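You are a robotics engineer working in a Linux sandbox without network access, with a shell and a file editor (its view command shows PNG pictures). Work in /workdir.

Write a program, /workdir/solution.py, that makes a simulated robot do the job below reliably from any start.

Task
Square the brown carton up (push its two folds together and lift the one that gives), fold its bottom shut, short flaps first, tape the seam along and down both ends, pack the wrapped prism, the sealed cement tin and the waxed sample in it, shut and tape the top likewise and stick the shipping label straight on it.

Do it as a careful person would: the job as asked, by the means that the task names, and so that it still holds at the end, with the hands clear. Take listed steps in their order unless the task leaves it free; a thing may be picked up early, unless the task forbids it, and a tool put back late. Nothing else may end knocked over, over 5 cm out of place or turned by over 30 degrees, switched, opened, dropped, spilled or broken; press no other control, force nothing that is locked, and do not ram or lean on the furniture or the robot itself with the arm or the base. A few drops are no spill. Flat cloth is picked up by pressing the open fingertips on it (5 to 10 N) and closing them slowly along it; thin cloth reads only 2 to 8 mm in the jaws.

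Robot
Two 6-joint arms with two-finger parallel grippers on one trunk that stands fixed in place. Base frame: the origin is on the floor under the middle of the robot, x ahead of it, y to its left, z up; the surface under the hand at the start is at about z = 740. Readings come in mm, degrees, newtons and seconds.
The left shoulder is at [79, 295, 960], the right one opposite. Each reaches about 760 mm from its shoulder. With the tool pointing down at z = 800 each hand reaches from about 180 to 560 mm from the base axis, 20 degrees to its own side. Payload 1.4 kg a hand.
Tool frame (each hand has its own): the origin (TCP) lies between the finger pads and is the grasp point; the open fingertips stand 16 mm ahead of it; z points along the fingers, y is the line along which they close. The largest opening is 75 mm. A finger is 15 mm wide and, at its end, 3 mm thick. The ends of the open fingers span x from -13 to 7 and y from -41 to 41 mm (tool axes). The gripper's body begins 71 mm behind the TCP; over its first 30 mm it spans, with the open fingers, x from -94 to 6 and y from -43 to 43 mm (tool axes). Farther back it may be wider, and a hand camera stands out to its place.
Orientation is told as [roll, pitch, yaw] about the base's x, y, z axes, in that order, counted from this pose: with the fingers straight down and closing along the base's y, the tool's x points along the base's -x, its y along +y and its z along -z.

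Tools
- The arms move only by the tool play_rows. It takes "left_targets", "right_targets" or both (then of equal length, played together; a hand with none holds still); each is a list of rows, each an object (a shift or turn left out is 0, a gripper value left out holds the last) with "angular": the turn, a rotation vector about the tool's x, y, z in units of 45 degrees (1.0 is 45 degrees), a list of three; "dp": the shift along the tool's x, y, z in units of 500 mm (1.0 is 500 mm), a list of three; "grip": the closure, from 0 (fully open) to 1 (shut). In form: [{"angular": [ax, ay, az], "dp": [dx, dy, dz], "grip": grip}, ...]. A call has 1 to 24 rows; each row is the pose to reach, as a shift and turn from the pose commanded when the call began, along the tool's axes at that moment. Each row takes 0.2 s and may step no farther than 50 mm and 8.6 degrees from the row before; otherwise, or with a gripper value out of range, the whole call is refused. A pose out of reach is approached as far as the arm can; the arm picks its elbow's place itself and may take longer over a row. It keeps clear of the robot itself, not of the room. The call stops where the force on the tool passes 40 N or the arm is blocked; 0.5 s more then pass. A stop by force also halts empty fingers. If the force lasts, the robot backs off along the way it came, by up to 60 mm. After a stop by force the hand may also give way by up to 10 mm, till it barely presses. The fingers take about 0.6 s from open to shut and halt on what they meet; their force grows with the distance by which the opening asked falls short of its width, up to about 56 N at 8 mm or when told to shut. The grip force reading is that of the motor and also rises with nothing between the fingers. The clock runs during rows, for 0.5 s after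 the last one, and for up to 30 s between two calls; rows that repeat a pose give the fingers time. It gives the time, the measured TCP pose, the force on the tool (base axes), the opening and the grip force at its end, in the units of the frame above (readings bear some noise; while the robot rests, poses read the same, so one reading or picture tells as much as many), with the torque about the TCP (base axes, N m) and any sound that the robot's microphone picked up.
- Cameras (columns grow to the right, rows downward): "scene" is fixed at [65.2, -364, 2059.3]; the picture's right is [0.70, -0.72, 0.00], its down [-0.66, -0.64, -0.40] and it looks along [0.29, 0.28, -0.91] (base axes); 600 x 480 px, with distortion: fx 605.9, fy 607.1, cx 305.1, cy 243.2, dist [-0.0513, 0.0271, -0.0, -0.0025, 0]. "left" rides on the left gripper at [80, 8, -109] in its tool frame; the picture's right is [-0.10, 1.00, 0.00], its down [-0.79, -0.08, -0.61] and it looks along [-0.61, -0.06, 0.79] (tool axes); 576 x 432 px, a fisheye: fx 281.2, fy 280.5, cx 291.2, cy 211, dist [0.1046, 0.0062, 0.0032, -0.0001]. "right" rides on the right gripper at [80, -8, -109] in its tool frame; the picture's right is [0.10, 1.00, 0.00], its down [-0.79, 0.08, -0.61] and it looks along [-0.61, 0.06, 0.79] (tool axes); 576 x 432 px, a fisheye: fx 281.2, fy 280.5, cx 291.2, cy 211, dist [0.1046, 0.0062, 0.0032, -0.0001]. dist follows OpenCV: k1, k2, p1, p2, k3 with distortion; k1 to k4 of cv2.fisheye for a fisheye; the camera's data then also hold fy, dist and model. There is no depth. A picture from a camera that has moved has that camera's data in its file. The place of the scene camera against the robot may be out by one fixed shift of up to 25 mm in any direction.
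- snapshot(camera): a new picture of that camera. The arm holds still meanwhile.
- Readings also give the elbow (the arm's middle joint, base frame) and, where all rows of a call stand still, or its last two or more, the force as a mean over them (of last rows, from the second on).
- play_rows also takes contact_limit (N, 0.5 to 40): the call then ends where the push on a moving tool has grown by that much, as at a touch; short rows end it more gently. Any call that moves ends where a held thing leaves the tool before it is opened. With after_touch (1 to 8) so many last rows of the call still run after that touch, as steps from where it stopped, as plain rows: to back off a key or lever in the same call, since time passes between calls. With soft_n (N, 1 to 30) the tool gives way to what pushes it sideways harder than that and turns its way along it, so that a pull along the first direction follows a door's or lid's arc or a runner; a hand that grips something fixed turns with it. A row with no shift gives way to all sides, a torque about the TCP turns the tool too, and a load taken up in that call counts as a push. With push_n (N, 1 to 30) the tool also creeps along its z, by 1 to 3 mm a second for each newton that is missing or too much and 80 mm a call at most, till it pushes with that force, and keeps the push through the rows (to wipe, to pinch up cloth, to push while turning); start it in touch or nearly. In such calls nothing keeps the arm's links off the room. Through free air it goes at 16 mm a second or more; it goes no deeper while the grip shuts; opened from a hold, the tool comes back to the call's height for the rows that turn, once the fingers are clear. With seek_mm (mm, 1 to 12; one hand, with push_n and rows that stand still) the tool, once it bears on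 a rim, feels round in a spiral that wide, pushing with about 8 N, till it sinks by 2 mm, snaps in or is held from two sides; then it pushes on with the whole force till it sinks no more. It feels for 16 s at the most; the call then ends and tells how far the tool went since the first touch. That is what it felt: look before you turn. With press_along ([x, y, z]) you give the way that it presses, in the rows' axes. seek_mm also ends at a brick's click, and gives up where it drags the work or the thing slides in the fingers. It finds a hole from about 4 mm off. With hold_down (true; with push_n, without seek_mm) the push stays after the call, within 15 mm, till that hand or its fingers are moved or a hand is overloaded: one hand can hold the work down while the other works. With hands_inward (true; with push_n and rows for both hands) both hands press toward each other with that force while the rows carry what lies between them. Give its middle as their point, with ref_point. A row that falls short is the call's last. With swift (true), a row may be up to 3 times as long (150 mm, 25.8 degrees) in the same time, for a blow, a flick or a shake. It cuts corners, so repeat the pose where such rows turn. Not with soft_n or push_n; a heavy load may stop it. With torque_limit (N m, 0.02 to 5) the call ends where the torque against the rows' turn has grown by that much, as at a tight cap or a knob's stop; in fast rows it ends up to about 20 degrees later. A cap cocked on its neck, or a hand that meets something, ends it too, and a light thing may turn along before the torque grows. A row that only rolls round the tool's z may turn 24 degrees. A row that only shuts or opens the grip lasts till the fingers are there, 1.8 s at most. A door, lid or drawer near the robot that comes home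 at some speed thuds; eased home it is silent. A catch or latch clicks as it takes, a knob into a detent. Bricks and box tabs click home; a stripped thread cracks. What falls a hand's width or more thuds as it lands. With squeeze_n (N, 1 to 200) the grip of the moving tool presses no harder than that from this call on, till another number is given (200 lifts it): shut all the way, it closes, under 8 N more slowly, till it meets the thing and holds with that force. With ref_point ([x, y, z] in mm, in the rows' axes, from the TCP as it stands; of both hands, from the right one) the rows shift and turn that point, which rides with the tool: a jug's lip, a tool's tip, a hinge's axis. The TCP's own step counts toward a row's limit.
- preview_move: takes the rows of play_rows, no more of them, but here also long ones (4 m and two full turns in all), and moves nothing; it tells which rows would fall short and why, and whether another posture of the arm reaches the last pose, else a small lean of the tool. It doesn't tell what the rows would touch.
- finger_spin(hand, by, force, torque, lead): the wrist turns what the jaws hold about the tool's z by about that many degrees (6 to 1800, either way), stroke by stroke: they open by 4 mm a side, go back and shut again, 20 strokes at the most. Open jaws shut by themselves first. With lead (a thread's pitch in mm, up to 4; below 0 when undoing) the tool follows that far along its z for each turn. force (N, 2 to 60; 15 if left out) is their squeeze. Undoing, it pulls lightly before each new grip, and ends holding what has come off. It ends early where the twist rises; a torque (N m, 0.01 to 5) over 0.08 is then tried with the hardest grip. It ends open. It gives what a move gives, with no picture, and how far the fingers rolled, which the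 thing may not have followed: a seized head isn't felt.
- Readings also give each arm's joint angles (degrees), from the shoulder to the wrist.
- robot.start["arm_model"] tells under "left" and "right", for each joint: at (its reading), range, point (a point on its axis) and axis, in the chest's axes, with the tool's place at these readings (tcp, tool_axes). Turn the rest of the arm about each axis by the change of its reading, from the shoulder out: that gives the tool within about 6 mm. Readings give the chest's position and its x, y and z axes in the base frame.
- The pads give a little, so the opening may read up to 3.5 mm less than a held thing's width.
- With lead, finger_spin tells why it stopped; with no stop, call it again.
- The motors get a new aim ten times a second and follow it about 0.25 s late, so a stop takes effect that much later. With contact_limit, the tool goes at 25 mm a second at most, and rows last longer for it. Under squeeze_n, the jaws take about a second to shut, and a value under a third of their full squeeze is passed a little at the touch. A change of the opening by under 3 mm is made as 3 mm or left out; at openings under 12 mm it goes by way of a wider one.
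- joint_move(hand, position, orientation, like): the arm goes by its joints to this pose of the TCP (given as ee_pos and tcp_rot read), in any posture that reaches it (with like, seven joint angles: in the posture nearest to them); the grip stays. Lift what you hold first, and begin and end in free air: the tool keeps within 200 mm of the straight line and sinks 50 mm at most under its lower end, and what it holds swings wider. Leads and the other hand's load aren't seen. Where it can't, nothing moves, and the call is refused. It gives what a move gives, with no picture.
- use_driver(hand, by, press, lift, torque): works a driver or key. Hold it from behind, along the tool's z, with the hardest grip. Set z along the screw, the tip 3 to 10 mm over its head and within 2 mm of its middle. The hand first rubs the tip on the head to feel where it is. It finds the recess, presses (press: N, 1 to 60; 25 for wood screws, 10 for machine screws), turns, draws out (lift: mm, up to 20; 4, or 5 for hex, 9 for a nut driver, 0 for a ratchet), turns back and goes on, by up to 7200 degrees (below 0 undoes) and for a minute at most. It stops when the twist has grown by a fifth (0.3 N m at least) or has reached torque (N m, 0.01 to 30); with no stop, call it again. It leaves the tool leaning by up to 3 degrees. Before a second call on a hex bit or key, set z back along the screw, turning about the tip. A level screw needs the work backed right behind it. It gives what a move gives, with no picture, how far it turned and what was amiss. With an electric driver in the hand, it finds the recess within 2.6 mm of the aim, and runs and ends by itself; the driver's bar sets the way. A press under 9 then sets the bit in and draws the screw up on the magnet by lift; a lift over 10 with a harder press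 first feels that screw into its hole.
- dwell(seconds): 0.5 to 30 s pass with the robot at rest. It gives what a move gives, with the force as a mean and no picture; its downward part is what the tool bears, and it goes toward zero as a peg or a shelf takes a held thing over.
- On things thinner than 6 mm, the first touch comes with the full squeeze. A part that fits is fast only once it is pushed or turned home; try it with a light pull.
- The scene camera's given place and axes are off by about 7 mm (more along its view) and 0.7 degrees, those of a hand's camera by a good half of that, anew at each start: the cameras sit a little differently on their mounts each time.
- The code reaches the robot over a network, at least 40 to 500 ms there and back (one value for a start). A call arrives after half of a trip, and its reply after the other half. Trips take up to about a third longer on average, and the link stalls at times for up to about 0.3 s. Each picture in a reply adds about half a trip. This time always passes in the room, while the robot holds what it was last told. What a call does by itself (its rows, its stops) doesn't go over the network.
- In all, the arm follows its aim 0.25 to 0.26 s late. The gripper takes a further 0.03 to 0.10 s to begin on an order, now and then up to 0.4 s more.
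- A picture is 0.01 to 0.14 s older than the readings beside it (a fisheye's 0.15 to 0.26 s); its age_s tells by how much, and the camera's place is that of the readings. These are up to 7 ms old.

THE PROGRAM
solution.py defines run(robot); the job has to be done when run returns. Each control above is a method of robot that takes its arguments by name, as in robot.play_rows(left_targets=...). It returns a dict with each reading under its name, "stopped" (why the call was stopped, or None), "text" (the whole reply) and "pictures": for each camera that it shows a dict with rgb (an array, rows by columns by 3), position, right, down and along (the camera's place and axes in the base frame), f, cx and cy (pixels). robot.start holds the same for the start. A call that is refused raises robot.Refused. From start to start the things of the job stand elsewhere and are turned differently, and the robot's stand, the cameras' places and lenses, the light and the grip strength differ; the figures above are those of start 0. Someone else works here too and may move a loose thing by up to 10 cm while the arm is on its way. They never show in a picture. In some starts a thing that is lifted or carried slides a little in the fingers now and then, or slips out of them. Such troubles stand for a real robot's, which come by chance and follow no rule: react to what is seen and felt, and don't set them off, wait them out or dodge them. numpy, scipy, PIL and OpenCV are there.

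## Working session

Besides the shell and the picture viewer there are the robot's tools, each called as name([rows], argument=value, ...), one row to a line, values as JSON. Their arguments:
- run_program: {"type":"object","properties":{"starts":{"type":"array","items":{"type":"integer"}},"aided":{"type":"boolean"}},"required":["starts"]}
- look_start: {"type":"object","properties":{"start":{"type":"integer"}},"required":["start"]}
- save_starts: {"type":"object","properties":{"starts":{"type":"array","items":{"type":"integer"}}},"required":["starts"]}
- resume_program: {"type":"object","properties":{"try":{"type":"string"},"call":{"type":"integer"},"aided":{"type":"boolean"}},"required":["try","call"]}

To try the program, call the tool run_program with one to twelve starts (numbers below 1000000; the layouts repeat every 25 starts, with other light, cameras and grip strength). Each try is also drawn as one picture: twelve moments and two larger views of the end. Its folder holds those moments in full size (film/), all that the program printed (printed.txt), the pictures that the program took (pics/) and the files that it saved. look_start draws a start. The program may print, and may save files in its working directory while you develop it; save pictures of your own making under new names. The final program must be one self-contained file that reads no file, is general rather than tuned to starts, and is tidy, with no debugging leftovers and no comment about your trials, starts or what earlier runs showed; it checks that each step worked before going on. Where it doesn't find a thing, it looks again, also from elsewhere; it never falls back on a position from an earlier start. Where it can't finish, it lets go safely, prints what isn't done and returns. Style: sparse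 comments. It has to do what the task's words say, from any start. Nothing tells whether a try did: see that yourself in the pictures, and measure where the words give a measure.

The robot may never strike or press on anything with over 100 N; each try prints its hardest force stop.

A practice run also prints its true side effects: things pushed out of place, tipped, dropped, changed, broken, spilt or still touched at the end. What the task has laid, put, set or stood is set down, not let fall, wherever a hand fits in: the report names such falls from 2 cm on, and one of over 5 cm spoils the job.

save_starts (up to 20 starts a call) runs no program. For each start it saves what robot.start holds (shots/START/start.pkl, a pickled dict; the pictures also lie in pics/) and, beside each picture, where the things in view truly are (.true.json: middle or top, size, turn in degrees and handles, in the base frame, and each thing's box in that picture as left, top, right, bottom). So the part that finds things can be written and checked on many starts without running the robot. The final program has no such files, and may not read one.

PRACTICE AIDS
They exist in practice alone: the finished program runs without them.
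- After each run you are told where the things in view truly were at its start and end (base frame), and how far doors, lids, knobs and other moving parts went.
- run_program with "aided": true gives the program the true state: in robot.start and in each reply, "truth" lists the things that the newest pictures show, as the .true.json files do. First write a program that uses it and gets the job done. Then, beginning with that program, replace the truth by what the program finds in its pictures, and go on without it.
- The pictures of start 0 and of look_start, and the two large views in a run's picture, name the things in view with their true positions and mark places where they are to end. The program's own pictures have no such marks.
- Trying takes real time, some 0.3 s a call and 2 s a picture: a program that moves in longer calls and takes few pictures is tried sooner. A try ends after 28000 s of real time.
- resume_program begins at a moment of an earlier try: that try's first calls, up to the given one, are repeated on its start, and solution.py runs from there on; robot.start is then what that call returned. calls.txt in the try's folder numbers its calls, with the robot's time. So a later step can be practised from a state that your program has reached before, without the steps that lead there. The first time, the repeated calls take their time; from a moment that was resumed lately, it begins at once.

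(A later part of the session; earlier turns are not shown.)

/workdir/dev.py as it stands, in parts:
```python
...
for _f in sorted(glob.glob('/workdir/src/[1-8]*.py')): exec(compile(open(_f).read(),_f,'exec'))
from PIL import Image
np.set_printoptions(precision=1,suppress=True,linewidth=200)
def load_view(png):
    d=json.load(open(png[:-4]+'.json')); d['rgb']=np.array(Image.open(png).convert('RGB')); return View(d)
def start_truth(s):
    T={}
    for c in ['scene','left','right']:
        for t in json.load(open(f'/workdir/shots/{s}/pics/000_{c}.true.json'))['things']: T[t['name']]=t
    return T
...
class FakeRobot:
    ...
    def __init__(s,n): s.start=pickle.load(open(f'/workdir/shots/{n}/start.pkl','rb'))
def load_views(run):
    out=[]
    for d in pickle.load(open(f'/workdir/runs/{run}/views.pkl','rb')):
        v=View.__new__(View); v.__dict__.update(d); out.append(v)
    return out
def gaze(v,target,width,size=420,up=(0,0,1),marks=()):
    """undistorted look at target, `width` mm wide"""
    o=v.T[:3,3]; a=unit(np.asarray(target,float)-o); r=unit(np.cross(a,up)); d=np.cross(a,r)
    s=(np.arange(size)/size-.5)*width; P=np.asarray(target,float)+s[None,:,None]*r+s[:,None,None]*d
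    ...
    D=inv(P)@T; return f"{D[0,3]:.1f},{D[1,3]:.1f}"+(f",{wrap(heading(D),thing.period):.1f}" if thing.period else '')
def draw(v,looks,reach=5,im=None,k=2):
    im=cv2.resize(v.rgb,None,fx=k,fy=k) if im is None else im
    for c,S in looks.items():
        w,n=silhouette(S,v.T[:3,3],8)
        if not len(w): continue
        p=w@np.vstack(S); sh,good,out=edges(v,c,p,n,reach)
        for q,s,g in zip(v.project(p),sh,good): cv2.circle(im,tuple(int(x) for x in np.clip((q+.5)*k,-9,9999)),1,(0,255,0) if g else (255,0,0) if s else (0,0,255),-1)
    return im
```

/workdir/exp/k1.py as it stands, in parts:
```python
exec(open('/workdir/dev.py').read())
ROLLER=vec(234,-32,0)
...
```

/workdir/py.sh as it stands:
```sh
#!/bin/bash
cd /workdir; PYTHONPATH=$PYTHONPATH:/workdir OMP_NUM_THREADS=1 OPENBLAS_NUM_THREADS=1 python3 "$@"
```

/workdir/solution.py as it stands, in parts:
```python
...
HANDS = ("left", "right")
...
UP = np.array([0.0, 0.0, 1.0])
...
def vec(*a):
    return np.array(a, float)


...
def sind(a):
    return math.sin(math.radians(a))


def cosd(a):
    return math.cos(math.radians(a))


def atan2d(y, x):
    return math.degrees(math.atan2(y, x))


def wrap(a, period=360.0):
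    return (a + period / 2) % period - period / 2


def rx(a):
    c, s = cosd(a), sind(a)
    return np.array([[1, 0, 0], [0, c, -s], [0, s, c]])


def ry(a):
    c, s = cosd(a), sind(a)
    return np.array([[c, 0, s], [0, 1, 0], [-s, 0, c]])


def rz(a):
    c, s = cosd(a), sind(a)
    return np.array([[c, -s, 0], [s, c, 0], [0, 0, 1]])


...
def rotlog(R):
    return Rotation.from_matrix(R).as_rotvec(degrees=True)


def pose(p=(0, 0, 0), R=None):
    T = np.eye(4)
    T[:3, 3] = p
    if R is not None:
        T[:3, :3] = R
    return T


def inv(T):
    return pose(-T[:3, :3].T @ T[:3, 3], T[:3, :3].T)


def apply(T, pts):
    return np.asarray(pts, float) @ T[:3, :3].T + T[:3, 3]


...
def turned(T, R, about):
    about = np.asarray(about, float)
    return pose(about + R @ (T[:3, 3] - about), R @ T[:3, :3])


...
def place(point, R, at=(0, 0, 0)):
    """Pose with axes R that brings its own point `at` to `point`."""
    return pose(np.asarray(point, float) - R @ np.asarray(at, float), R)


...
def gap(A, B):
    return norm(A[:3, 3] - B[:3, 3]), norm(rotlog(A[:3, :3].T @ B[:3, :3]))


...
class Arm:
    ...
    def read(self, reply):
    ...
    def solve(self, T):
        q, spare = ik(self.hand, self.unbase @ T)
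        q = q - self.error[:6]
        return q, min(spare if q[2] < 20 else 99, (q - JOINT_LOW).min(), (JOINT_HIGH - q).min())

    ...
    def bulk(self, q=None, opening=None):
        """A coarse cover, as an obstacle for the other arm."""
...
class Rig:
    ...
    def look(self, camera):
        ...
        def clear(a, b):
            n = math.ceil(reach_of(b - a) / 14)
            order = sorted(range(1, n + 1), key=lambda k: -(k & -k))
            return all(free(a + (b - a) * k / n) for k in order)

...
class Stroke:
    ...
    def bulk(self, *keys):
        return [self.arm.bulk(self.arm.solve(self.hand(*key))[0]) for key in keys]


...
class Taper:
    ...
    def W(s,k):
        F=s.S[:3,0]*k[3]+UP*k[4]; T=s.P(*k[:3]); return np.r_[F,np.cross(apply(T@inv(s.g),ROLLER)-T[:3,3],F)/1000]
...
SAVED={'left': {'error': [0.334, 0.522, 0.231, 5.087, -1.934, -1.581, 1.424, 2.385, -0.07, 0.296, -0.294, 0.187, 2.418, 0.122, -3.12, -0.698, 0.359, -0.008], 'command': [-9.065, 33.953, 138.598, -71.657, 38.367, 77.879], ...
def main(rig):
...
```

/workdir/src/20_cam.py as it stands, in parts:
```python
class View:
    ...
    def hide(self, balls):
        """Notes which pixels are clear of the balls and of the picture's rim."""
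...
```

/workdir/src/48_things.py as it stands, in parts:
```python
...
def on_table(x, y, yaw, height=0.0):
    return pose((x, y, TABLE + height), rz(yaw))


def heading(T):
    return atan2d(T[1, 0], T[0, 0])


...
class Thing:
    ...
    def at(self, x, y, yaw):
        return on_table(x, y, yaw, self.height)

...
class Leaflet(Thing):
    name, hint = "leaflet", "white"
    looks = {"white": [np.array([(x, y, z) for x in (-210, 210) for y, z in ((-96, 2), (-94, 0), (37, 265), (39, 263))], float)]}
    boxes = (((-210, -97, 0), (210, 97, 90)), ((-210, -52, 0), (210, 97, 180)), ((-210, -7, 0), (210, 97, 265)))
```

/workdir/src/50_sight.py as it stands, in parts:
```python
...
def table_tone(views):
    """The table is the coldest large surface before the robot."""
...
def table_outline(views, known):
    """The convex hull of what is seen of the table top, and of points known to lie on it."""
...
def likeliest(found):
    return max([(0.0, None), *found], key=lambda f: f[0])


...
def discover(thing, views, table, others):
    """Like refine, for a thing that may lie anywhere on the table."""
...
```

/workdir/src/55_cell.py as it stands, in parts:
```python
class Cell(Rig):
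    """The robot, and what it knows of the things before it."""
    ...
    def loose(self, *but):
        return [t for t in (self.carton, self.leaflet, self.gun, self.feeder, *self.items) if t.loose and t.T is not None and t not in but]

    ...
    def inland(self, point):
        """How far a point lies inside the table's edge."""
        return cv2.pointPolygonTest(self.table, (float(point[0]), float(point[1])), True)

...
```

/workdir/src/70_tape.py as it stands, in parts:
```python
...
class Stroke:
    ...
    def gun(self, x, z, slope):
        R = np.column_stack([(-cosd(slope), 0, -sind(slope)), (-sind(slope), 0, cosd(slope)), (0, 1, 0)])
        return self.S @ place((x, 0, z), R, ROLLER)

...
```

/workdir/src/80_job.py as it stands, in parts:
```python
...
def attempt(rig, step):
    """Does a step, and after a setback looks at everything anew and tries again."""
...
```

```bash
    def force(h, angle):
        return -flap_frame(B, 1, SIDES[0] * SIDE[h], angle)[:3, 0] * np.interp(angle, (0, 30), (0, 4))

    for h in HANDS:
        rig.travel(h, ways[h](0, 15), rig.things(), opening=0)
    rig.watch()
    rig.trim(*HANDS)
    rig.go_both(*[ways[h](0) for h in HANDS], mm=5)
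    angles = np.linspace(0, last, 29)[1:]
    rig.follow({h: [ways[h](a) for a in angles] for h in HANDS}, {h: [force(h, a) for a in angles] for h in HANDS}, 2, 4)
    carton.fold((80, 80, 0, 0))
    rig.call("dwell", seconds=12)
    trace(rig, f"in {[round(rig.arm[h].miss) for h in HANDS]}")  # dev
    rig.run({h: [ways[h](a, (last - a) / 4) for a in np.linspace(last, 65, 8)] for h in HANDS})
    rig.go_both(*[shifted(rig.arm[h].goal, UP * 65) for h in HANDS])
    require(not upstanding(carton, rig.review()), "a short flap has not stayed down")


def upstanding(carton, views):
    """The flaps that should lie folded in but are seen standing."""
    found = []
    for side, angle in enumerate(carton.upper):
        points = apply(flap_frame(carton.T, 1, SIDES[side], 5), [(0, y, z) for y in range(-60, 61, 10) for z in (45, 55, 65)])
        seen = np.hstack([v.sample(v.project(points), share(v, "card"))[v.sample(v.project(points), clear_of(v, [carton], 4)) > 0.9] for v in views])
        log("   flap", side, angle, len(seen), seen.sum().round()) if angle else 0  # dev
        if angle > 30 and len(seen) > 5 and seen.mean() > 0.6:
            found.append(side)
    return found


def spanning(B, tilt, twist, depth):
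    """Pose of an open hand with a fingertip on each short flap, leaning away from the far long flap."""
    out = SIDES[2]
    R = B[:3, :3] @ rz(twist) @ axes(out * sind(tilt) - UP * cosd(tilt), x=-out)
    return place(apply(B, out * (108 * sind(tilt) / cosd(tilt) - 66) + UP * (HEIGHT / 2 - depth)), R, TIP)


def span_for(rig, B, things):
    walls = wall_plates(B)
    ways = [(abs(tilt - 23) / 2 + abs(twist) / 2, functools.partial(spanning, B, tilt, twist)) for tilt in (15, 20, 25, 30) for twist in (0, -8, 8)]
    return choose(rig, "right", [(cost, [way(-95), (way(30), walls)], way) for cost, way in ways], things, 75)


def crease_for(rig, B, side, things):
    body, end = [carton_body(B, top=HEIGHT / 2 - 12)], SIDES[side][1]
    ways = [(abs(slant - 75) / 10, functools.partial(pinch, B, side, end * 98, end * slant, flip)) for slant in range(45, 106, 5) for flip in (1, -1)]
    stations = ((0, 45), (0,), (22,), (45, 45), (45,), (65,), (80,))
    options = ((cost, ((way(*at), body) for at in stations), way) for cost, way in ways)
    return choose(rig, "left", options, things + [flap_plates(B, 1, (0, 0, 45, 0))[5 - side]], 4)


def crease(rig, side):
    """The left hand pinches a long flap by its end and turns it in, so that it comes to rest half shut."""
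    carton, B, left = rig.carton, rig.carton.T, rig.arm["left"]
    way = crease_for(rig, B, side, rig.things(carton))[1]
    require(way, "a long flap is out of reach")

    def turn(start, end):
        angles = np.linspace(start, end, 2 + int(abs(end - start) / 4))[1:]
        shares = np.minimum(1, (angles - rest) / 14) if end > start else (angles - end) / 50
        wrenches = [np.r_[-UP * 4, B[:3, 0] * SIDES[side][1] * (0.41 - 0.25 * sind(a))] * k for a, k in zip(angles, shares)]
        rig.run({"left": [way(a) for a in angles]}, push={"left": wrenches})
        trace(rig, f"turn {end} {ints(gap(left.now, left.goal))}")  # dev

    rest = carton.upper[side]
    take_flap(rig, "left", way(rest))
    turn(rest, 30)
    require(left.miss < 20, "a long flap is caught on the short ones")
    turn(30, 80)
    carton.fold(carton.upper[:side] + (45,) + carton.upper[side + 1:])
    rig.call("dwell", seconds=4)
    turn(80, 45)
    leave_flap(rig, "left")


def fold_long(rig):
    """Folds the long flaps half in; meanwhile the right hand keeps the short ones out of their way."""
    carton = rig.carton
    position(rig, closing_cost, taping_place(carton), carrying, 30)
    if carton.upper[2] < 30:
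        span = span_for(rig, carton.T, rig.things(carton))[1]
        require(span, "the short flaps cannot be held down")
        rig.travel("right", span(-95), rig.things(), opening=75)
        rig.watch("right")
        rig.go("right", span(-25), mm=15)
        rig.trim("right")
        rig.go("right", span(30), mm=6)
        crease(rig, 2)
        rig.go("right", span(-95), mm=15)
        rig.review()
    if carton.upper[3] < 30:
        crease(rig, 3)
    standing = upstanding(carton, rig.review())
    carton.fold(tuple(angle * (side not in standing) for side, angle in enumerate(carton.upper)))
    require(not standing, "a long flap has not stayed in")


def closing_cost(rig, B, things):
    return total_of(lambda: span_for(rig, B, things)[0], lambda: crease_for(rig, B, 2, things)[0],
                    lambda: crease_for(rig, B, 3, things)[0], lambda: taping_cost(rig, B, things))


def pin_reach(angle):
    return float(np.interp(angle, (45, 85), (37.5, 24)))


def pinning(B, R, angle, lift=0.0):
    height = HEIGHT / 2 - 0.5 + ((HALF[1] - CARD / 2 - pin_reach(angle)) * cosd(angle) + CARD / 2) / sind(angle)
    return tip_on(apply(B, (-25, 0, height + lift)), R, -UP)


def pin_for(rig, B, things):
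    ways = [(abs(lean - 25) / 3, functools.partial(pinning, B, astride(B, "left", lean, 0))) for lean in range(10, 55, 5)]
    return choose(rig, "left", [(cost, [way(40, 25), (way(90), [carton_body(B, top=LID)])], way) for cost, way in ways], things, 75)


def pin_flaps(rig, pin):
    """The left hand presses both long flaps shut, a finger on each."""
    def force(angle):
        return -UP * 840 * np.clip((angle - 40) / 32, 0, 1) * sind(angle) ** 2 / (HALF[1] - CARD / 2 - pin_reach(angle))

    rig.go("left", pin(40), mm=8)
    angles = [*np.arange(40, 91, 4.0), 90, 90]
    rig.run({"left": [pin(a) for a in angles]}, {"left": [2 * pin_reach(a) for a in angles]},
            {"left": [force(a) for a in angles[:-1]] + [force(90) - UP * 4]}, rest=2)
E
cat > src/70_tape.py <<'E'


ROLLER, ROLLER_RADIUS = vec(236, -35, 0), 12.0
END, TAIL = HALF[0] + ROLLER_RADIUS, 60.0
GUN_TILTS = (0, 8, 15, 22)


class Stroke:
    """The gun's way over the seam. A step is the roller's x and z, the gun's slope, and its push along x and z."""

    def __init__(self, rig, B, grasp):
        self.rig, self.arm, self.grasp = rig, rig.arm["right"], grasp
        self.S = B @ pose((0, 0, LID), rz(180))
        self.step = vec(-END - 30, -TAIL, 92, 0, 0)

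    def gun(self, x, z, slope):
        R = np.column_stack([(-cosd(slope), 0, -sind(slope)), (-sind(slope), 0, cosd(slope)), (0, 1, 0)])
        return self.S @ place((x, 0, z), R, ROLLER)

    def hand(self, x, z, slope):
        return self.gun(x, z, slope) @ self.grasp

    def wrench(self, step):
        force = self.S[:3, 0] * step[3] + UP * step[4]
        return np.r_[force, np.cross(apply(self.gun(*step[:3]), ROLLER) - self.hand(*step[:3])[:3, 3], force) / 1000]

    def roller(self):
        return apply(inv(self.S) @ self.arm.now @ inv(self.grasp), ROLLER)

    def learn(self, off):
        """Takes note that the roller truly lies so far from where it is reckoned."""
        self.grasp = pose(-(self.grasp @ inv(self.arm.now) @ self.S)[:3, :3] @ off) @ self.grasp

    def go(self, *keys, mm=7.0, rest=1):
        """Gives the number of times that the tape was heard coming off the roll."""
        steps, rips = [], self.rig.heard.count("rip")
        for key in map(np.array, keys):
            d = key - self.step
            steps += list(np.linspace(self.step, key, 1 + max(1, math.ceil(max(norm(d[:2]) / mm, abs(d[2]) / 3, norm(d[3:]) / 2))))[1:])
            self.step = key
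        self.rig.run({"right": [self.hand(*s[:3]) for s in steps]}, push={"right": [self.wrench(s) for s in steps]}, rest=rest)
        log("   gun", ints(self.step), "at", ints(self.roller()), "F", ints(self.arm.force @ self.S[:3, :3]))  # dev
        return self.rig.heard.count("rip") - rips

    def bulk(self, *keys):
        return [Balls(np.vstack([self.arm.bulk(self.arm.solve(self.hand(*key))[0], Gun.width).balls, moved(self.gun(*key), Gun.balls)]))
                for key in keys]


def stroke_for(rig, B, things):
    """The best tilt of the hand on the gun for taping the carton there."""
    keys = [(-END - 30, -TAIL, 92), (-END, -TAIL, 92), (-END, 12, 92), (-55, 12, 85), (15, 12, 63), (85, 12, 42),
            (END, 10, 36), (END, -TAIL, 36), (END, -TAIL, 60), (END + 25, -TAIL, 60)]
    strokes = [(abs(tilt - 8) / 8, Stroke(rig, B, Gun.grasp(tilt))) for tilt in GUN_TILTS]
    tight = min(room(moved(strokes[0][1].gun(*key), Gun.balls), things) for key in keys)
    options = [(cost + max(0, 30 - tight) / 2, [s.hand(*key) for key in keys], s.grasp) for cost, s in strokes if tight > 8]
    return choose(rig, "right", options, things + [carton_body(B, top=LID)], Gun.width)


def steadying(rig, stroke, things):
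    """Where the left hand can wait for the gun to pass, and then hold the carton down."""
    S, left, dice = stroke.S, rig.arm["left"], rig.dice()
    passing = stroke.bulk((-55, 12, 85), (-10, 12, 72), (35, 12, 58))
    ending = stroke.bulk((85, 12, 42), (END, -TAIL, 36), (END + 20, -TAIL, 60))
    body = [Box(S, (-HALF[0], -HALF[1], -200), (HALF[0], HALF[1], 0))]

    def options():
        for _ in range(150):
            R = leaning(dice, unit(S[:3, 1] * 0.4 - UP), 30)
            x, y = dice.uniform((-20, -55), (30, -25))
            T = tip_on(apply(S, (x, y, 0)), R, -UP)
            wait = shifted(T, UP * 25 + S[:3, 1] * (-105 - y))
            q, spare = left.solve(wait)
            if spare > 2 and room(left.balls(q, 0), passing) > 20:
                yield 10 * (1 + R[2, 2]) - x / 15 - y / 8, [wait, (T, body)], (wait, T)
    return choose(rig, "left", options(), things + ending, 0, clear=30, least=12)


def taping_cost(rig, B, things):
    """With the bottom, that takes in steadying the light carton and turning it over afterwards."""
    things = rig.things(rig.carton, rig.gun, *rig.items)
    cost, grasp = stroke_for(rig, B, things)
    bottom = [lambda: steadying(rig, Stroke(rig, B, grasp), things)[0] / 2, lambda: tipping_cost(rig, B, things) / 2]
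    return total_of(lambda: cost, lambda: pin_for(rig, B, things)[0], *bottom * (rig.carton.lower == OPEN))


def turn_gun(rig, goal):
    """Slides the gun on the table."""
    grasp = hold_for(rig, "right", rig.gun, Gun.grasps(), rig.gun.T, goal)[1]
    require(grasp is not None, "the tape gun is out of reach")
    take(rig, "right", rig.gun, grasp)
    set_down(rig, "right", goal)
    rig.find(rig.gun, [rig.look("scene"), rig.look("right")])


def ready_gun(rig, grasp):
    """Turns the gun till the wrist can take it as the taping needs."""
    gun = rig.gun

    def cost(T):
        return hold_for(rig, "right", gun, [(0, grasp)], T, turned(T, rz(-5), T[:3, 3]))[0]

    for patience in (12, 30):
        if cost(gun.T) > patience:
            there, goal = find_place(rig, gun, (*gun.T[:2, 3], heading(gun.T) + 30), (25, 25, 12), lambda T: footing(rig, gun, T),
                                     lambda T: total_of(lambda: 2 * cost(T), lambda: hold_for(rig, "right", gun, Gun.grasps(), gun.T, T)[0]))
            log("gun", where(gun.T), round(min(999, cost(gun.T))), "to", goal is not None and where(goal), round(min(there, 999)))  # dev
            if goal is not None and cost(goal) + 6 < cost(gun.T):
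                turn_gun(rig, goal)
    require(hold_for(rig, "right", gun, [(0, grasp)], gun.T)[0] < math.inf, "the tape gun cannot be taken")


def return_gun(rig):
    gun = rig.gun

    def astray():
        return norm(apply(gun.T, gun.middle) - apply(gun.home, gun.middle)) > 22 or not close(gun, gun.home, 35, 15)

    if astray():
        turn_gun(rig, gun.home)
    require(not astray(), "the tape gun is not back in its place")


def tape(rig):
    """Shuts the long flaps and runs the gun up one end, along the seam and down the other end."""
    carton, right = rig.carton, rig.arm["right"]
    position(rig, taping_cost, taping_place(carton), dragging if carton.upper == SHUT else carrying, 70)
    B, things = carton.T, rig.things(carton, rig.gun)
    grasp, pin = stroke_for(rig, B, things)[1], pin_for(rig, B, things)[1]
    require(grasp is not None and pin, "the seam is out of reach")
    steady = steadying(rig, Stroke(rig, B, grasp), things)[1] if carton.lower == OPEN else None
    ready_gun(rig, grasp)
    take(rig, "right", rig.gun, grasp)
    rig.go("right", shifted(right.goal, UP * 90), mm=12)
    rig.travel("left", pin(40, 25), rig.things(), opening=75)
    rig.watch("left")
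    rig.trim("left")
    pin_flaps(rig, pin)
    trace(rig, f"pin {ints(apply(inv(B) @ rig.arm['left'].now, TIP))}")  # dev
    run_seam(rig, Stroke(rig, B, right.grasp), things + [carton_body(B, top=LID)], steady)
    bring_over(rig, "right", rig.gun.T)
    set_down(rig, "right", rig.gun.T)
    require(taped(carton, rig.review()), "there is no tape on the seam")


def taping_place(carton):
    return (450, -100, -30) if carton.lower == OPEN else (495, -170, -65)


def run_seam(rig, stroke, things, steady):
    left = rig.arm["left"]
    rig.travel("right", stroke.hand(*stroke.step[:3]), things, speed=0.7)
    rig.look("right")  # dev
    stroke.go((-END, -TAIL, 92, 0, 0), (-END, -TAIL, 92, 6, 0), rest=3)
    stroke.learn(vec(-END - stroke.roller()[0], 0, 0))
    rips = stroke.go((-END, -TAIL, 92, 6, 0), (-END, -8, 92, 6, 1), (-END, 2, 92, 3, 1), (-END + 6, 13, 91, 1, 0), (-98, 13, 90, 0.5, 0), mm=5)
    stroke.go((-92, 12, 90, 0.5, -4), (-85, 12, 89, 0.5, -7), (-42, 12, 83, 0.5, -7))
    rig.carton.fold(SHUT)
    trace(rig, "on")  # dev
    rig.run({"left": [left.aim] * 3}, push={"left": [-UP * 12, -UP * 6, UP * 0]})
    rig.go("left", shifted(left.goal, UP * 25 + stroke.S[:3, 0] * 20))
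    rig.travel("left", steady[0] if steady else PARK["left"], things, opening=0 if steady else 75)
    stroke.go((90, 12, 42, 0.5, -7))
    if steady:
        rig.go("left", shifted(steady[1], UP * 20))
        rig.go("left", steady[1], mm=7)
        rig.run({"left": [steady[1]] * 4}, push={"left": [-UP * force for force in (4, 8, 13, 18)]})
    trace(rig, "held")  # dev
    give = 3 if steady else 12
    stroke.go((106, 12, 38, 0.5, -6), (114, 13, 36, 0, 0), (END, 10, 36, 0, 0), (END + 2, -12, 36, 0, 0), mm=5)
    more = stroke.go((END, -14, 36, -5, 0)) + stroke.go((END - give / 2, 8 - TAIL, 36, -6, -1), (END - give, -TAIL, 36, -6, -1), mm=5)
    more += stroke.go((END - give, -TAIL, 60, -4.5, 0))
    stroke.go((END - give, -TAIL, 60, 0, 0), (END + 25, -TAIL, 60, 0, 0))
    trace(rig, f"cut {rips} {more}")  # dev
    if steady:
        rig.run({"left": [steady[1]] * 3}, push={"left": [-UP * 12, -UP * 6, UP * 0]})
        rig.go("left", shifted(steady[1], UP * 20), steady[0])
        rig.park("left")
    require(rips and more, "the tape has not taken on an end of the carton")


def taped(carton, views):
    return True
E
cat > src/72_pack.py <<'E'


FLOOR = -LID + 2 * CARD + 0.5


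@functools.lru_cache(maxsize=None)
def stowages(hand, item, packed):
    """Ways to set an item by a long wall, in the carton's frame: cost, tilt, the hand's pose and the item's resting pose."""
    tool, dice, found = hand_balls(hand, item.width + 5), np.random.default_rng(0), []
    near = wall_plates(pose()) + flap_plates(pose(), 1) + [body for other in packed for body in other.body(other.packed)]
    sides = [-np.sign(packed[0].packed[1, 3])] if packed else (1, -1)
    for tilt, side, end in itertools.product(item.tilts, sides, (1, -1)):
        def cost(v):
            x, y, lean, yaw = v
            T = pose((end * x, side * y, FLOOR + item.width / 2 * abs(sind(lean)) + 20 * cosd(lean)), rz(yaw) @ rx(side * lean) @ rz(90 - 90 * end))
            P, rest = T @ item.grasp(tilt), pose((end * x, side * (y + lean / 3), FLOOR + 20), rz(yaw))
            tight = min(room(moved(P, tool), near), room(moved(T, item.balls), near) - 3)
            return max(0, 12 - tight) ** 2 / 4 + (lean / 8) ** 2 + max(0, 55 - abs(x)) / 3 * (len(packed) == 1), tilt, P, rest

        x = np.interp(tilt, (-35, -20, 0, 15, 25), (-60, -38, -6, 18, 45))
        found.append(search(dice, cost, (x, 41, 20, 0), (6, 0, 0, 2), 20) if item.period else search(dice, cost, (x, 18, 8, 0), (8, 4, 4, 6), 120))
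    return found


def way_in(B, P):
    """The hand's poses from above the carton down to P."""
    entry = shifted(P, vec(0, -0.8 * apply(P, (0, 0, -45))[1], 0))
    return [B @ T for T in (shifted(entry, UP * 195), shifted(entry, UP * 75), shifted(P, UP * 50), P)]


def stow_for(rig, hand, item, B, things, picks):
    """The best way into the carton; picks gives the cost of taking the item at each tilt."""
    arm, near, options = rig.arm[hand], flap_plates(B, 1), []
    for cost, tilt, P, rest in stowages(hand, item, tuple(other for other in rig.items if other.packed is not None)):
        tight = room(arm_balls(hand, ik(hand, B @ P)[0]), near)
        options.append((cost + picks.get(tilt, 0) + max(0, 12 - tight) ** 2 / 4, way_in(B, P), (tilt, P, rest)))
    return choose(rig, hand, [option for option in options if option[0] < 200], things, item.width)


def packing_cost(rig, B, things):
    def cost(hand, item):
        return (stow_for(rig, hand, item, B, things, {})[0] + min(25, item.picking[hand])) / len(waiting)

    waiting = [item for item in rig.items if item.packed is None]
    return 2 * min(total_of(*(functools.partial(cost, h, item) for item in waiting)) for h in HANDS)


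def pack(rig, item):
    carton = rig.carton

    def plan(hand):
        picks = {tilt: hold_for(rig, hand, item, item.grasps([tilt]), item.T) for tilt in item.tilts}
        cost, way = stow_for(rig, hand, item, carton.T, rig.things(carton, item), {tilt: pick[0] for tilt, pick in picks.items()})
        return cost, way and (hand, picks[way[0]][1], *way[1:])

    for other in rig.items:
        other.picking = {h: picking(rig, h, other, other.T) for h in HANDS}
    position(rig, packing_cost, (430, 0, -112), carrying, 70)
    best, hand = min((stow_for(rig, h, item, carton.T, rig.things(carton, item), {})[0], h) for h in HANDS)
    if cheapest(map(plan, HANDS))[0] > best + 30:
        shift_item(rig, item, item.T[:2, 3], lambda T: 2 * picking(rig, hand, item, T))
    cost, way = cheapest(map(plan, HANDS))
    require(way, f"no way to pack the {item.name}")
    hand, grasp, P, rest = way
    log("pack", item.name, hand, round(cost), ints(rest[:2, 3]))  # dev
    arm, way = rig.arm[hand], way_in(carton.T, P)
    take(rig, hand, item, grasp)
    rig.go(hand, from_above(arm.goal)[0], mm=12)
    rig.travel(hand, way[0], rig.things(), speed=0.7)
    rig.watch()
    rig.trim(hand)
    rig.go(hand, way[1], way[2], mm=15)
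    rig.go(hand, way[3], mm=7, rest=2)
    trace(rig, f"down {ints((arm.now - arm.goal)[:3, 3])}")  # dev
    require((arm.now - arm.goal)[2, 3] < 16, f"the {item.name} does not go down into the carton")
    arm.hold(None)
    item.packed, carton.weight = rest, carton.weight + item.weight
    rig.grip(hand, item.width + 9)
    rig.go(hand, way[3] @ pose((0, 0, -25)), shifted(way[3] @ pose((0, 0, -25)), UP * 175), mm=12)
    rig.look(hand); dev_found(rig, item, 1, carton.T @ rest, "in")  # dev
    rig.review()
E
cat > src/74_label.py <<'E'


LAYING = ((-36, 110), (-32, 78), (-34, 66), (-40, 54), (-47, 42))


def label_grasp(yaw, flip):
    return place((0, 0, 0), rz(yaw) @ axes((0, 1, 0), y=(0, 0, flip)), (-3, 0, 0))


def peeling(feeder, grasp):
    """The hand's poses as it comes to the label's free end, takes it, and pulls it off."""
    P = feeder @ pose((0, -56, 0)) @ grasp
    return [P @ pose((0, 0, -45)), P, shifted(P, feeder[:3, :3] @ (0, -25, 20)), shifted(P, feeder[:3, :3] @ (0, -70, 70))]


def laying(S, grasp, x, z):
    return S @ pose((x, 0, z), rz(-90) @ rx(-20)) @ grasp


def label_places(B):
    """Poses for the label: lengthwise on a long flap, x toward the end that is laid first."""
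    return [B @ pose((0, y, LID), rz(turn)) for y, turn in itertools.product((-24, 24), (0, 180))]


def lay_for(rig, hand, grasps, B, things):
    """The best place for the label, grasp on it, and axes of the other hand, which presses it on."""
    body, dice, plans = [carton_body(B, LID, LID)], rig.dice(), []
    for S in label_places(B):
        def options(h):
            if h == hand:
                return [(cost, [laying(S, grasp, *at) for at in (LAYING[0], LAYING[-1], (-150, 100))], grasp) for cost, grasp in grasps]
            return [(25 * (1 + R[2, 2]), [(tip_on(apply(S, at), R, -UP), body) for at in ((85, 0, 50), (42, 0, 0), (0, 0, 0))], R)
                    for R in (leaning(dice, -UP, 38) for _ in range(60))]

        cost, ways = choose_pair(rig, options, things)
        plans.append((cost, ways and (S, ways[hand], ways[rig.other(hand).hand])))
    return cheapest(plans)


def label_for(rig, B, things):
    plans = []
    for hand in HANDS:
        options = [(abs(yaw) / 10, peeling(rig.feeder.T, label_grasp(yaw, flip)), label_grasp(yaw, flip)) for yaw in range(-50, 51, 10) for flip in (1, -1)]
        around = rig.things(rig.feeder, rig.carton) + [carton_body(B, LID, LID)]
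        grasps = [(cost, grasp) for cost, grasp, _ in rank(rig, hand, options, around, 24, 22)]
        cost, way = lay_for(rig, hand, grasps, B, things) if grasps else NO_PLAN
        plans.append((cost, way and (hand, way[1])))
    return cheapest(plans)


def label_cost(rig, B, things):
    return label_for(rig, B, things)[0]


def take_label(rig):
    position(rig, label_cost, (480, -90, -60), dragging, 30)
    way = label_for(rig, rig.carton.T, rig.things(rig.carton))[1]
    require(way, "the label is out of reach")
    hand, grasp = way
    rig.travel(hand, peeling(rig.feeder.T, grasp)[0], rig.things(), opening=24)
    rig.watch()
    rig.trim(hand)
    rig.look(hand); log("label", hand, grasp[:3, 2], grasp[2, 1])  # dev
    poses = peeling(rig.feeder.T, grasp)
    rig.go(hand, poses[1], mm=8)
    rig.grip(hand, 0)
    log("   opening", rig.arm[hand].opening)  # dev
    require(0.15 < rig.arm[hand].opening < 3, "the label is not in the jaws")
    rig.arm[hand].hold(rig.label, grasp)
    rig.feeder.empty()
    rig.go(hand, *poses[2:], mm=5)


def stick_label(rig):
    """One hand lays the label's far end on the lid, the other presses it on and wipes it down."""
    if not any(arm.held for arm in rig.arm.values()):
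        take_label(rig)
    arm = next(arm for arm in rig.arm.values() if arm.held)
    hand, other = arm.hand, rig.other(arm.hand).hand
    way = lay_for(rig, hand, [(0, arm.grasp)], rig.carton.T, rig.things(rig.carton))[1]
    require(way, "the lid is out of reach")
    S, grasp, R = way

    def tip(x, z=0.0):
        return tip_on(apply(S, (x, 0, z)), R, -UP)

    rig.travel(hand, laying(S, grasp, *LAYING[0]), rig.things(), speed=0.6)
    rig.watch(other)
    arm.hold(rig.label)
    rig.travel(other, tip(85, 50), rig.things(), opening=0)
    rig.trim(hand)
    rig.look(hand)  # dev
    rig.go(hand, *[laying(S, grasp, *at) for at in LAYING[1:]], mm=4)
    trace(rig, "laid"); rig.look(other)  # dev
    rig.go(other, tip(42, 20))
    rig.go(other, tip(42), mm=5)
    rig.run({other: [tip(42)] * 2}, push={other: [-UP * 4, -UP * 7]})
    arm.hold(None)
    rig.grip(hand, 10)
    rig.go(hand, laying(S, grasp, -80, 42), mm=5)
    rig.go(hand, laying(S, grasp, -150, 100))
    rig.park(hand)
    rig.go(other, tip(-50), mm=8, push=-UP * 4 - S[:3, 0] * 2)
    rig.go(other, tip(-50), tip(-50, 50))
    rig.review()
E
cat > src/80_job.py <<'E'


def pack_next(rig):
    pack(rig, next(item for item in rig.items if item.packed is None))


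STEPS = [("measuring the arms", Cell.calibrate), ("finding the things", Cell.survey), ("squaring the carton", square),
         ("folding the short bottom flaps", fold_short), ("folding the long bottom flaps", fold_long), ("taping the bottom", tape),
         ("turning the carton over", tip_over), ("packing the prism", pack_next), ("packing the tin", pack_next),
         ("packing the sample", pack_next), ("folding the short top flaps", fold_short), ("folding the long top flaps", fold_long),
         ("taping the top", tape), ("putting the tape gun back", return_gun), ("sticking the label on", stick_label)]


def withdraw(rig, hand):
    """Takes a hand out of the work; what it carries goes back on the table."""
    arm = rig.arm[hand]
    thing = arm.held
    if thing and (arm.grasp is None or abs(arm.opening - thing.width) > 0.7 * thing.width):
        thing.loose = True
        arm.hold(None)
    if not arm.held:
        rig.grip(hand, min(75, arm.opening + 14))
    way = [arm.goal @ pose((0, 0, 0 if arm.held else -35))]
    while len(way) < 12 and room(arm.balls(arm.solve(way[-1])[0]), rig.things()) < 15 and arm.solve(shifted(way[-1], UP * 20))[1] > 0:
        way.append(shifted(way[-1], UP * 20))
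    if room(arm.balls(), rig.things()) < 15:
        rig.go(hand, *way, mm=12)
    rig.resync(hand)
    if arm.held and thing is not rig.label:
        bring_over(rig, hand, thing.T)
        set_down(rig, hand, thing.T)


def let_go(rig):
    for h in HANDS:
        rig.resync(h)
    held = {h: (arm.held, arm.grasp) for h, arm in rig.arm.items()}
    rig.play([{h: (*rig.commands(arm, [arm.q], [np.zeros(3)], arm.lean * 0)[0], None) for h, arm in rig.arm.items()}])
    for h in HANDS:
        withdraw(rig, h)
    rig.park()


def attempt(rig, step):
    """Does a step, and after a setback looks at everything anew and tries again."""
    for again in range(4):
        try:
            if again:
                let_go(rig)
                if rig.gun.home is not None:
                    rig.survey()
            step(rig)
            return True
        except (Trouble, rig.robot.Refused) as trouble:
            print("setback:", trouble)
            dev_trouble(rig, trouble)  # dev
            rig.setbacks += 1
    return False


def run(robot):
    rig = Cell(robot)
    for k, (_, step) in enumerate(STEPS):
        if not attempt(rig, step):
            attempt(rig, let_go)
            print("not done:", ", ".join(name for name, _ in STEPS[k:]))
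            return
    print("done")
E
python3 - <<'E'
def sub(f,a,b):
    s=open(f).read(); assert a in s,(f,a); open(f,'w').write(s.replace(a,b,1))
f='/workdir/src/55_cell.py'
sub(f,"self.table = None\n","self.table, self.guesses = None, []\n")
sub(f,'''    def review(self, *guesses):
        """Parks the hands and looks at everything again."""
        views = self.overview()
        self.follow_things(views, self.carton)
        self.find(self.carton, views, *guesses)
        return views
''','''    def find_carton(self, views):
        """As it lies or in one of the guessed poses; till it is square, also how far it stands open."""
        carton = self.carton
        if isinstance(carton, Blank):
            carton.open_to(corner_of(carton, views))
        self.find(carton, views, *self.guesses)
        self.guesses = []
        if carton.T[2, 2] > 0.9 and abs(wrap(heading(carton.T) + 80)) > 90:
            carton.T = turned(carton.T, rz(180), apply(carton.T, carton.middle))

    def review(self):
        """Parks the hands and looks at everything again."""
        views = self.overview()
        self.find_carton(views)
        self.follow_things(views, self.carton)
        return views
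''')
sub(f,'''        for thing in (self.carton, self.leaflet):
            self.find(thing, views[:1])
        self.face_carton()
''','''        self.find(self.leaflet, views[:1])
        self.find_carton(views[:1])
''')
s=open(f).read(); a=s.index('    def face_carton'); b=s.index('    def survey'); open(f,'w').write(s[:a]+s[b:])
sub(f,'''        for thing in (self.carton, self.leaflet, self.gun, self.feeder, *self.items[::-1]):
            self.find(thing, views)
        self.gun.home = self.gun.T
''','''        self.find_carton(views)
        for thing in (self.leaflet, self.gun, self.feeder, *self.items[::-1]):
            if thing.loose:
                self.find(thing, views)
        if self.gun.home is None:
            self.gun.home = self.gun.T
''')
sub(f,"if isinstance(carton, Blank):","if isinstance(carton, Blank) and carton.T is not None:")
f='/workdir/src/50_sight.py'
sub(f,'''        px, sight, clear = view.project(grid), grid - view.T[:3, 3], view.clear.copy()
        for solid in (apply(thing.T, solid) for thing in others for solid in sum(thing.looks.values(), [])):
            if apply(inv(view.T), solid)[:, 2].min() > 0:
                cv2.fillConvexPoly(clear, cv2.convexHull(view.project(solid).astype(np.int32)), 0)
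        seen = view.sample(px, clear) *''','''        px, sight = view.project(grid), grid - view.T[:3, 3]
        seen = view.sample(px, clear_of(view, others)) *''')
sub(f,'def level_map','''def clear_of(view, things, margin=0):
    """Which pixels are clear of the robot and, by so many pixels, of the things."""
    clear = view.clear.copy()
    for solid in (apply(thing.T, solid) for thing in things for solid in sum(thing.looks.values(), [])):
        if apply(inv(view.T), solid)[:, 2].min() > 0:
            cv2.fillConvexPoly(clear, cv2.convexHull(view.project((solid + solid[:, None]) / 2).reshape(-1, 2).astype(np.int32)), 0)
    return cv2.erode(clear, np.ones((2 * margin + 1,) * 2, np.uint8))


def level_map''')
sub(f,'def discover','''def corner_of(blank, views):
    """How far the lying carton stands open."""
    def fit(corner):
        x, _, agreed = fit_outline(lambda x: placed(blank.solids(corner and max(6, corner + x[3])), nudged(blank.T, x)), vec(10, 10, 4, 8), views)
        return agreed + 0.06 * (corner == 0), corner and max(6, corner + x[3])

    score, corner = max(map(fit, (0, 20, 40, 55, 70, 85)))
    return corner if score > 0.6 else blank.corner


def discover''')
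f='/workdir/src/48_things.py'
sub(f,"        self.packed = None\n","        self.tilts, self.packed = (0, 8, 15) if self.period else (-40, 20), None\n")
sub(f,'''((-38, -57, -2), (38, -30, 1)))
''','''((-38, -57, -2), (38, -30, 1)))

    def empty(self):
        self.hint, self.looks, self.boxes = "dark", {"dark": self.looks["dark"]}, self.boxes[:1]
''')
E
cat > exp/t3.py <<'E'
from dev import *
for r in('036_start53','037_start19','053_start20'):
    V=prep(load_views(r)[:13]); T={}
    for u in V: T.update(u.truth)
    th=Leaflet(); P=discover(th,V[:1],table_outline(V[:1],[]),[])[1]
    def sh(x): return placed({'white':[np.array([(s*(210+x[5]),y,z) for s in(-1,1) for y,z in((-96,2),(-94,0),(37+x[3],265+x[4]),(39+x[3],263+x[4]))])]},nudged(P,x))
    print(fit_outline(sh,vec(3,3,1,30,30,3),V,(40,25,12,8,5,4)))
E
./py.sh exp/t3.py
```

```text
(array([ 0.2,  4.7,  0.5, 14.4, -1.4,  0.6]), array([0.4, 0.4, 0.1, 1. , 0.4, 0.4]), np.float64(0.906519065190652))
(array([ 0.9,  0.6, -0.1, 14. , -1.5,  0.1]), array([0.4, 0.3, 0.1, 0.8, 0.4, 0.3]), np.float64(0.961764705882353))
(array([-1.1,  3.5, -1.3,  4.4, -0.3,  2.3]), array([0.5, 0.4, 0.2, 1. , 0.5, 0.4]), np.float64(0.7614571092831962))
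```

```bash
cd /workdir && sed -i 's/(37, 265), (39, 263))/(51, 264), (53, 262))/; s/((-210, -52, 0), (210, 97, 180)), ((-210, -7, 0)/((-210, -47, 0), (210, 97, 180)), ((-210, 3, 0)/' src/48_things.py && cp exp/lib.py old/lib2.py && cat > exp/common.py <<'E'


import pickle, json, time, traceback, sys, types, base64, zlib
np.set_printoptions(precision=1,suppress=True,linewidth=220)
def ints(v): return ' '.join(str(int(round(x))) for x in v)
def where(T): return f"({ints([*T[:2,3],heading(T)])})" if abs(T[2,2])>.9 else f"({ints(T[:3,3])} z->{atan2d(T[1,2],T[0,2]):.0f})"
_M=types.ModuleType('sol'); sys.modules['sol']=_M
for _c in(Arm,Blank,Carton,Item,Gun,Feeder,Label,Leaflet,Box,Drum,Balls): _c.__module__='sol'; setattr(_M,_c.__name__,_c)
def freeze(rig,**extra): return pickle.dumps(({k:v for k,v in vars(rig).items() if k!='robot' and not callable(v)},extra))
def thaw(rig,data):
    d,extra=pickle.loads(data); vars(rig).update(d); return extra
NAMES={'tape gun':'red tape gun','label feeder':'shipping label','leaflet':'carton leaflet','label':'shipping label'}
def truth_box(N):
    th=90
    for k in('left','right','back'):
        if f'brown carton {k} wall' in N: th=N[f'brown carton {k} wall']['now']; th=180-th if k=='back' else th
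    c=75*cosd(th); W={'front':vec(-c,76.75*sind(th),0),'back':vec(c,-76.75*sind(th),0),'left':vec(-111.75,0,0),'right':vec(111.75,0,0)}; P=[];Q=[]
    for k,w in W.items():
        n='brown carton' if k=='front' else f'brown carton {k} wall'
        if n in N: P.append(w); Q.append(N[n]['centre'])
        for e,s in(('top',1),('bottom',-1)):
            n=f'brown carton {k} {e} flap'
            if n in N: P.append(w+UP*s*(50 if k in('front','back') else 46.5)); Q.append(N[n]['pivot'])
    if len(P)<4: return None,th
    P,Q=np.array(P),np.array(Q); R=Rotation.align_vectors(Q-Q.mean(0),P-P.mean(0))[0].as_matrix()
    return place(Q.mean(0),R,P.mean(0)),th
def true_pose(thing,T):
    if isinstance(thing,Blank):
        if 'brown carton' not in T: return None
        t=T['brown carton']; a=t['centre']; b=T.get('brown carton back wall',{}).get('pivot')
        return on_table(a[0],a[1],atan2d(b[1]-a[1],b[0]-a[0]) if b and thing.corner<40 else t['yaw'])
    if isinstance(thing,Carton):
        B=truth_box(T)[0]
        return None if B is None else min((B@pose(R=R) for R in(np.eye(3),rx(180),ry(180),rz(180))),key=lambda P:gap(P,thing.T)[1])
    t=T.get(NAMES.get(thing.name,thing.name))
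    if t and thing.name!='leaflet': return pose(t['handles'][0] if 'handles' in t else t['centre'],rz(t['yaw']))
    if t: return thing.at(*t['centre'][:2],t['yaw'])
def off(thing,T,P):
    if T is None or P is None: return '?'
    D=inv(P)@T; return ints([*D[:3,3],wrap(heading(D),thing.period) if thing.period else 0])
def flaps(N): return '/'.join(' '.join(str(round(N[n]['now'])) if n in N else '-' for k in('right','left','front','back') for n in[f'brown carton {k} {e} flap']) for e in('bottom','top'))
E
cat > exp/lib.py <<'E'
LOG=open('log.txt','w')
DEV={'n':0,'truth':{},'now':{},'clock':0,'views':[]}
def log(*a):
    print(*a,file=LOG); LOG.flush()
def dev_reply(rig,name,reply):
    DEV['n']+=1; DEV['clock']=reply.get('clock',DEV['clock']); DEV['last']=reply
    if name=='snapshot': DEV['now']={t['name']:t for t in reply.get('truth',[]) or []}; DEV['truth'].update(DEV['now'])
    else: DEV['truth']={}
def dev_view(rig,view):
    view.n=DEV['n']; view.truth=DEV['now']; view.step=DEV['step']; view.state=freeze(rig); DEV['views'].append(view)
def dev_reach(arm,path):
    sp=[(arm.solve(p)[1],k) for k,p in enumerate(path) if np.ndim(p)==2]
    if sp and min(sp)[0]<-1: log('!! spare',arm.hand,round(min(sp)[0],1),ints(arm.solve(path[min(sp)[1]])[0]))
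def dev_moved(rig,hands,r):
    extra=[l for l in r['text'].split('\n') if l and not l.startswith(('stops so','hardest press','left_','right_','clock','chest','left joints','right joints'))]
    if all(l.startswith('heard') for l in extra): print(*[l[7:] for l in extra],end=' '*len(extra),file=LOG)
    else: log('!!',DEV['n'],[l[:130] for l in extra])
def dev_found(rig,thing,score,T,note=''):
    P=true_pose(thing,DEV['truth']); o=off(thing,T,P)
    if note or score<.55 or (o!='?' and max(abs(int(x)) for x in o.split())>5): log('   ',note or 'saw',DEV['n'],thing.name,f'{score:.2f}',T is not None and where(T),'err',o)
def trace(rig,name=''):
    if DEV['aided']: rig.look('scene')
    B,th=truth_box(DEV['now']); P=true_pose(rig.carton,DEV['now'])
    log('  ',name,f"#{DEV['n']}",*([] if P is None else[f'th {th:.0f} off',ints((inv(rig.carton.T)@P)[:3,3]),'rot',ints(rotlog((inv(rig.carton.T)@P)[:3,:3])),flaps(DEV['now'])]))
def dev_trouble(rig,t):
    if isinstance(t,rig.robot.Refused): DEV['n']+=1
    log('TROUBLE',DEV['n'],t,[f.name for f in traceback.extract_tb(t.__traceback__)][1:-1])
def run(robot):
    rig=Cell(robot); first=0; DEV['aided']='truth' in robot.start; DEV['step']=0
    if 'SAVED' in globals():
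        x=thaw(rig,zlib.decompress(base64.b64decode(SAVED))); first,DEV['n']=x['k'],x['n']
        if 'left_ee_pos' in robot.start:
            for a in rig.arm.values(): a.read(robot.start)
    try:
        if 'main' in globals(): main(rig)
        else:
          for k,(name,step) in list(enumerate(STEPS))[first:]:
            open(f'mark{k}.pkl','wb').write(freeze(rig,k=k,n=DEV['n'])); DEV['step']=k
            log(f"== {k} {name} #{DEV['n']} t{DEV['clock']:.0f} cpu{time.process_time():.0f}",*([f"th {truth_box(DEV['truth'])[1]:.0f}",flaps(DEV['truth'])] if k>2 and DEV['aided'] else []))
            if k>LAST: break
            if not attempt(rig,step): log('FAILED',name); attempt(rig,let_go); break
          else: log('DONE',f"#{DEV['n']} t{DEV['clock']:.0f}")
    except Exception: log(traceback.format_exc()[-900:])
    for v in DEV['views']: v.shares={}; v.clear=(v.clear*255).astype(np.uint8)
    open('views.z','wb').write(zlib.compress(pickle.dumps([{k:x for k,x in vars(v).items() if k!='rgb'} for v in DEV['views']]),1))
E
cat > mk.sh <<'E'
#!/bin/bash
# mk.sh LAST_STEP [markK.pkl [experiment.py]] -> solution.py (dev build)
cd /workdir
cat src/[1-8]*.py exp/common.py exp/lib.py > solution.py; echo "LAST=${1:-99}" >> solution.py
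[ -n "$2" ] && python3 -c "import base64,zlib;print('SAVED='+repr(base64.b64encode(zlib.compress(open('$2','rb').read()))))" >> solution.py
[ -n "$3" ] && cat $3 >> solution.py; python3 -m py_compile solution.py
E
python3 - <<'E'
s=open('/workdir/dev.py').read()
a=s.index("NAMES={"); b=s.index("def draw"); s=s[:a]+s[b:]
s=s.replace("from PIL import Image","exec(open('/workdir/exp/common.py').read())\nfrom PIL import Image")
s=s.replace("""def load_views(run):
    out=[]
""","""def load_views(run):
    out=[]
    if os.path.exists(f'/workdir/runs/{run}/views.z'):
        D=pickle.loads(zlib.decompress(open(f'/workdir/runs/{run}/views.z','rb').read())); F=sorted((f for f in glob.glob(f'/workdir/runs/{run}/pics/*.png')),key=lambda f:int(os.path.basename(f).split('_')[0]))[-len(D):]
        for d,f in zip(D,F):
            v=Lazy.__new__(Lazy); v.__dict__.update(d); v.file=f; v.clear=v.clear.astype(np.float32)/255; assert v.camera in f; out.append(v)
        return out
""")
s+='''class Lazy(View):
    @functools.cached_property
    def rgb(s): return np.array(Image.open(s.file).convert('RGB'))
def rig_of(v):
    rig=Cell(FakeRobot(20)); thaw(rig,v.state); return rig
'''
open('/workdir/dev.py','w').write(s)
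E
mkdir -p lay; cat > exp/mklay.py <<'E'
from dev import *
for s in range(25):
    rig=Cell(FakeRobot(s)); T=start_truth(s); V=[]
    for c in('scene',)+HANDS:
        v=load_view(f'shots/{s}/pics/000_{c}.png'); v.camera=c; v.hide(np.vstack([a.bulk().balls for a in rig.arm.values()])); rig.tints[c]=table_tone([v]); v.tints=rig.tints; V.append(v)
    rig.table=table_outline(V,[]); o=''
    for th in [rig.leaflet,rig.carton,rig.gun,rig.feeder]+rig.items[::-1]:
        P=true_pose(th,T)
        if P is None:
            sc,P=discover(th,V[:1],rig.table,rig.loose(th))
            if sc<.55: sc,P=likeliest([(sc,P)]+[discover(th,[v],rig.table,rig.loose(th)) for v in V[1:]])
            if sc<.6: o+=f' {th.name} {sc:.2f}'
        th.T=P
    c=rig.carton
    if abs(wrap(heading(c.T)+80))>90: c.T=turned(c.T,rz(180),apply(c.T,c.middle))
    rig.gun.home=rig.gun.T
    print(s,'gun',rig.gun.T is not None and where(rig.gun.T),'edge',[next((x for x in range(150,800,5) if rig.inland((x,y))>0),0) for y in(200,-100,-500)],o); open(f'lay/{s}.pkl','wb').write(freeze(rig,k=2,n=0))
E
./py.sh exp/mklay.py | paste - -
```

```text
0 gun (479 -511 20) edge [220, 270, 345] 	1 gun (347 -529 7) edge [245, 220, 195]  leaflet 0.58
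2 gun (466 -619 32) edge [255, 265, 280] 	3 gun (456 -456 21) edge [205, 265, 435] 
4 gun (450 -626 -4) edge [340, 340, 340] 	5 gun (358 -698 12) edge [380, 335, 275] 
6 gun (524 -396 46) edge [195, 270, 0] 	7 gun False edge [255, 255, 455]  tape gun 0.00
8 gun (423 -634 2) edge [455, 400, 340] 	9 gun (390 -580 9) edge [280, 255, 260] 
10 gun (471 -551 12) edge [305, 320, 345] 	11 gun (422 -689 3) edge [500, 415, 310] 
12 gun (338 -673 -4) edge [255, 225, 195] 	13 gun (481 -448 14) edge [260, 290, 400] 
14 gun (391 -609 11) edge [370, 310, 265]  leaflet 0.55	15 gun (501 -529 12) edge [255, 320, 615] 
16 gun (558 -424 35) edge [230, 290, 430] 	17 gun (460 330 -22) edge [270, 320, 0]  tape gun 0.14
18 gun (375 -682 -17) edge [305, 235, 190] 	19 gun (489 -447 17) edge [250, 280, 345] 
20 gun (619 -433 5) edge [285, 355, 440] 	21 gun (400 -559 13) edge [235, 240, 285] 
22 gun (538 -401 29) edge [275, 305, 360] 	23 gun (426 -509 -16) edge [330, 300, 285]  leaflet 0.54
24 gun (400 -525 5) edge [255, 245, 245] 	
```

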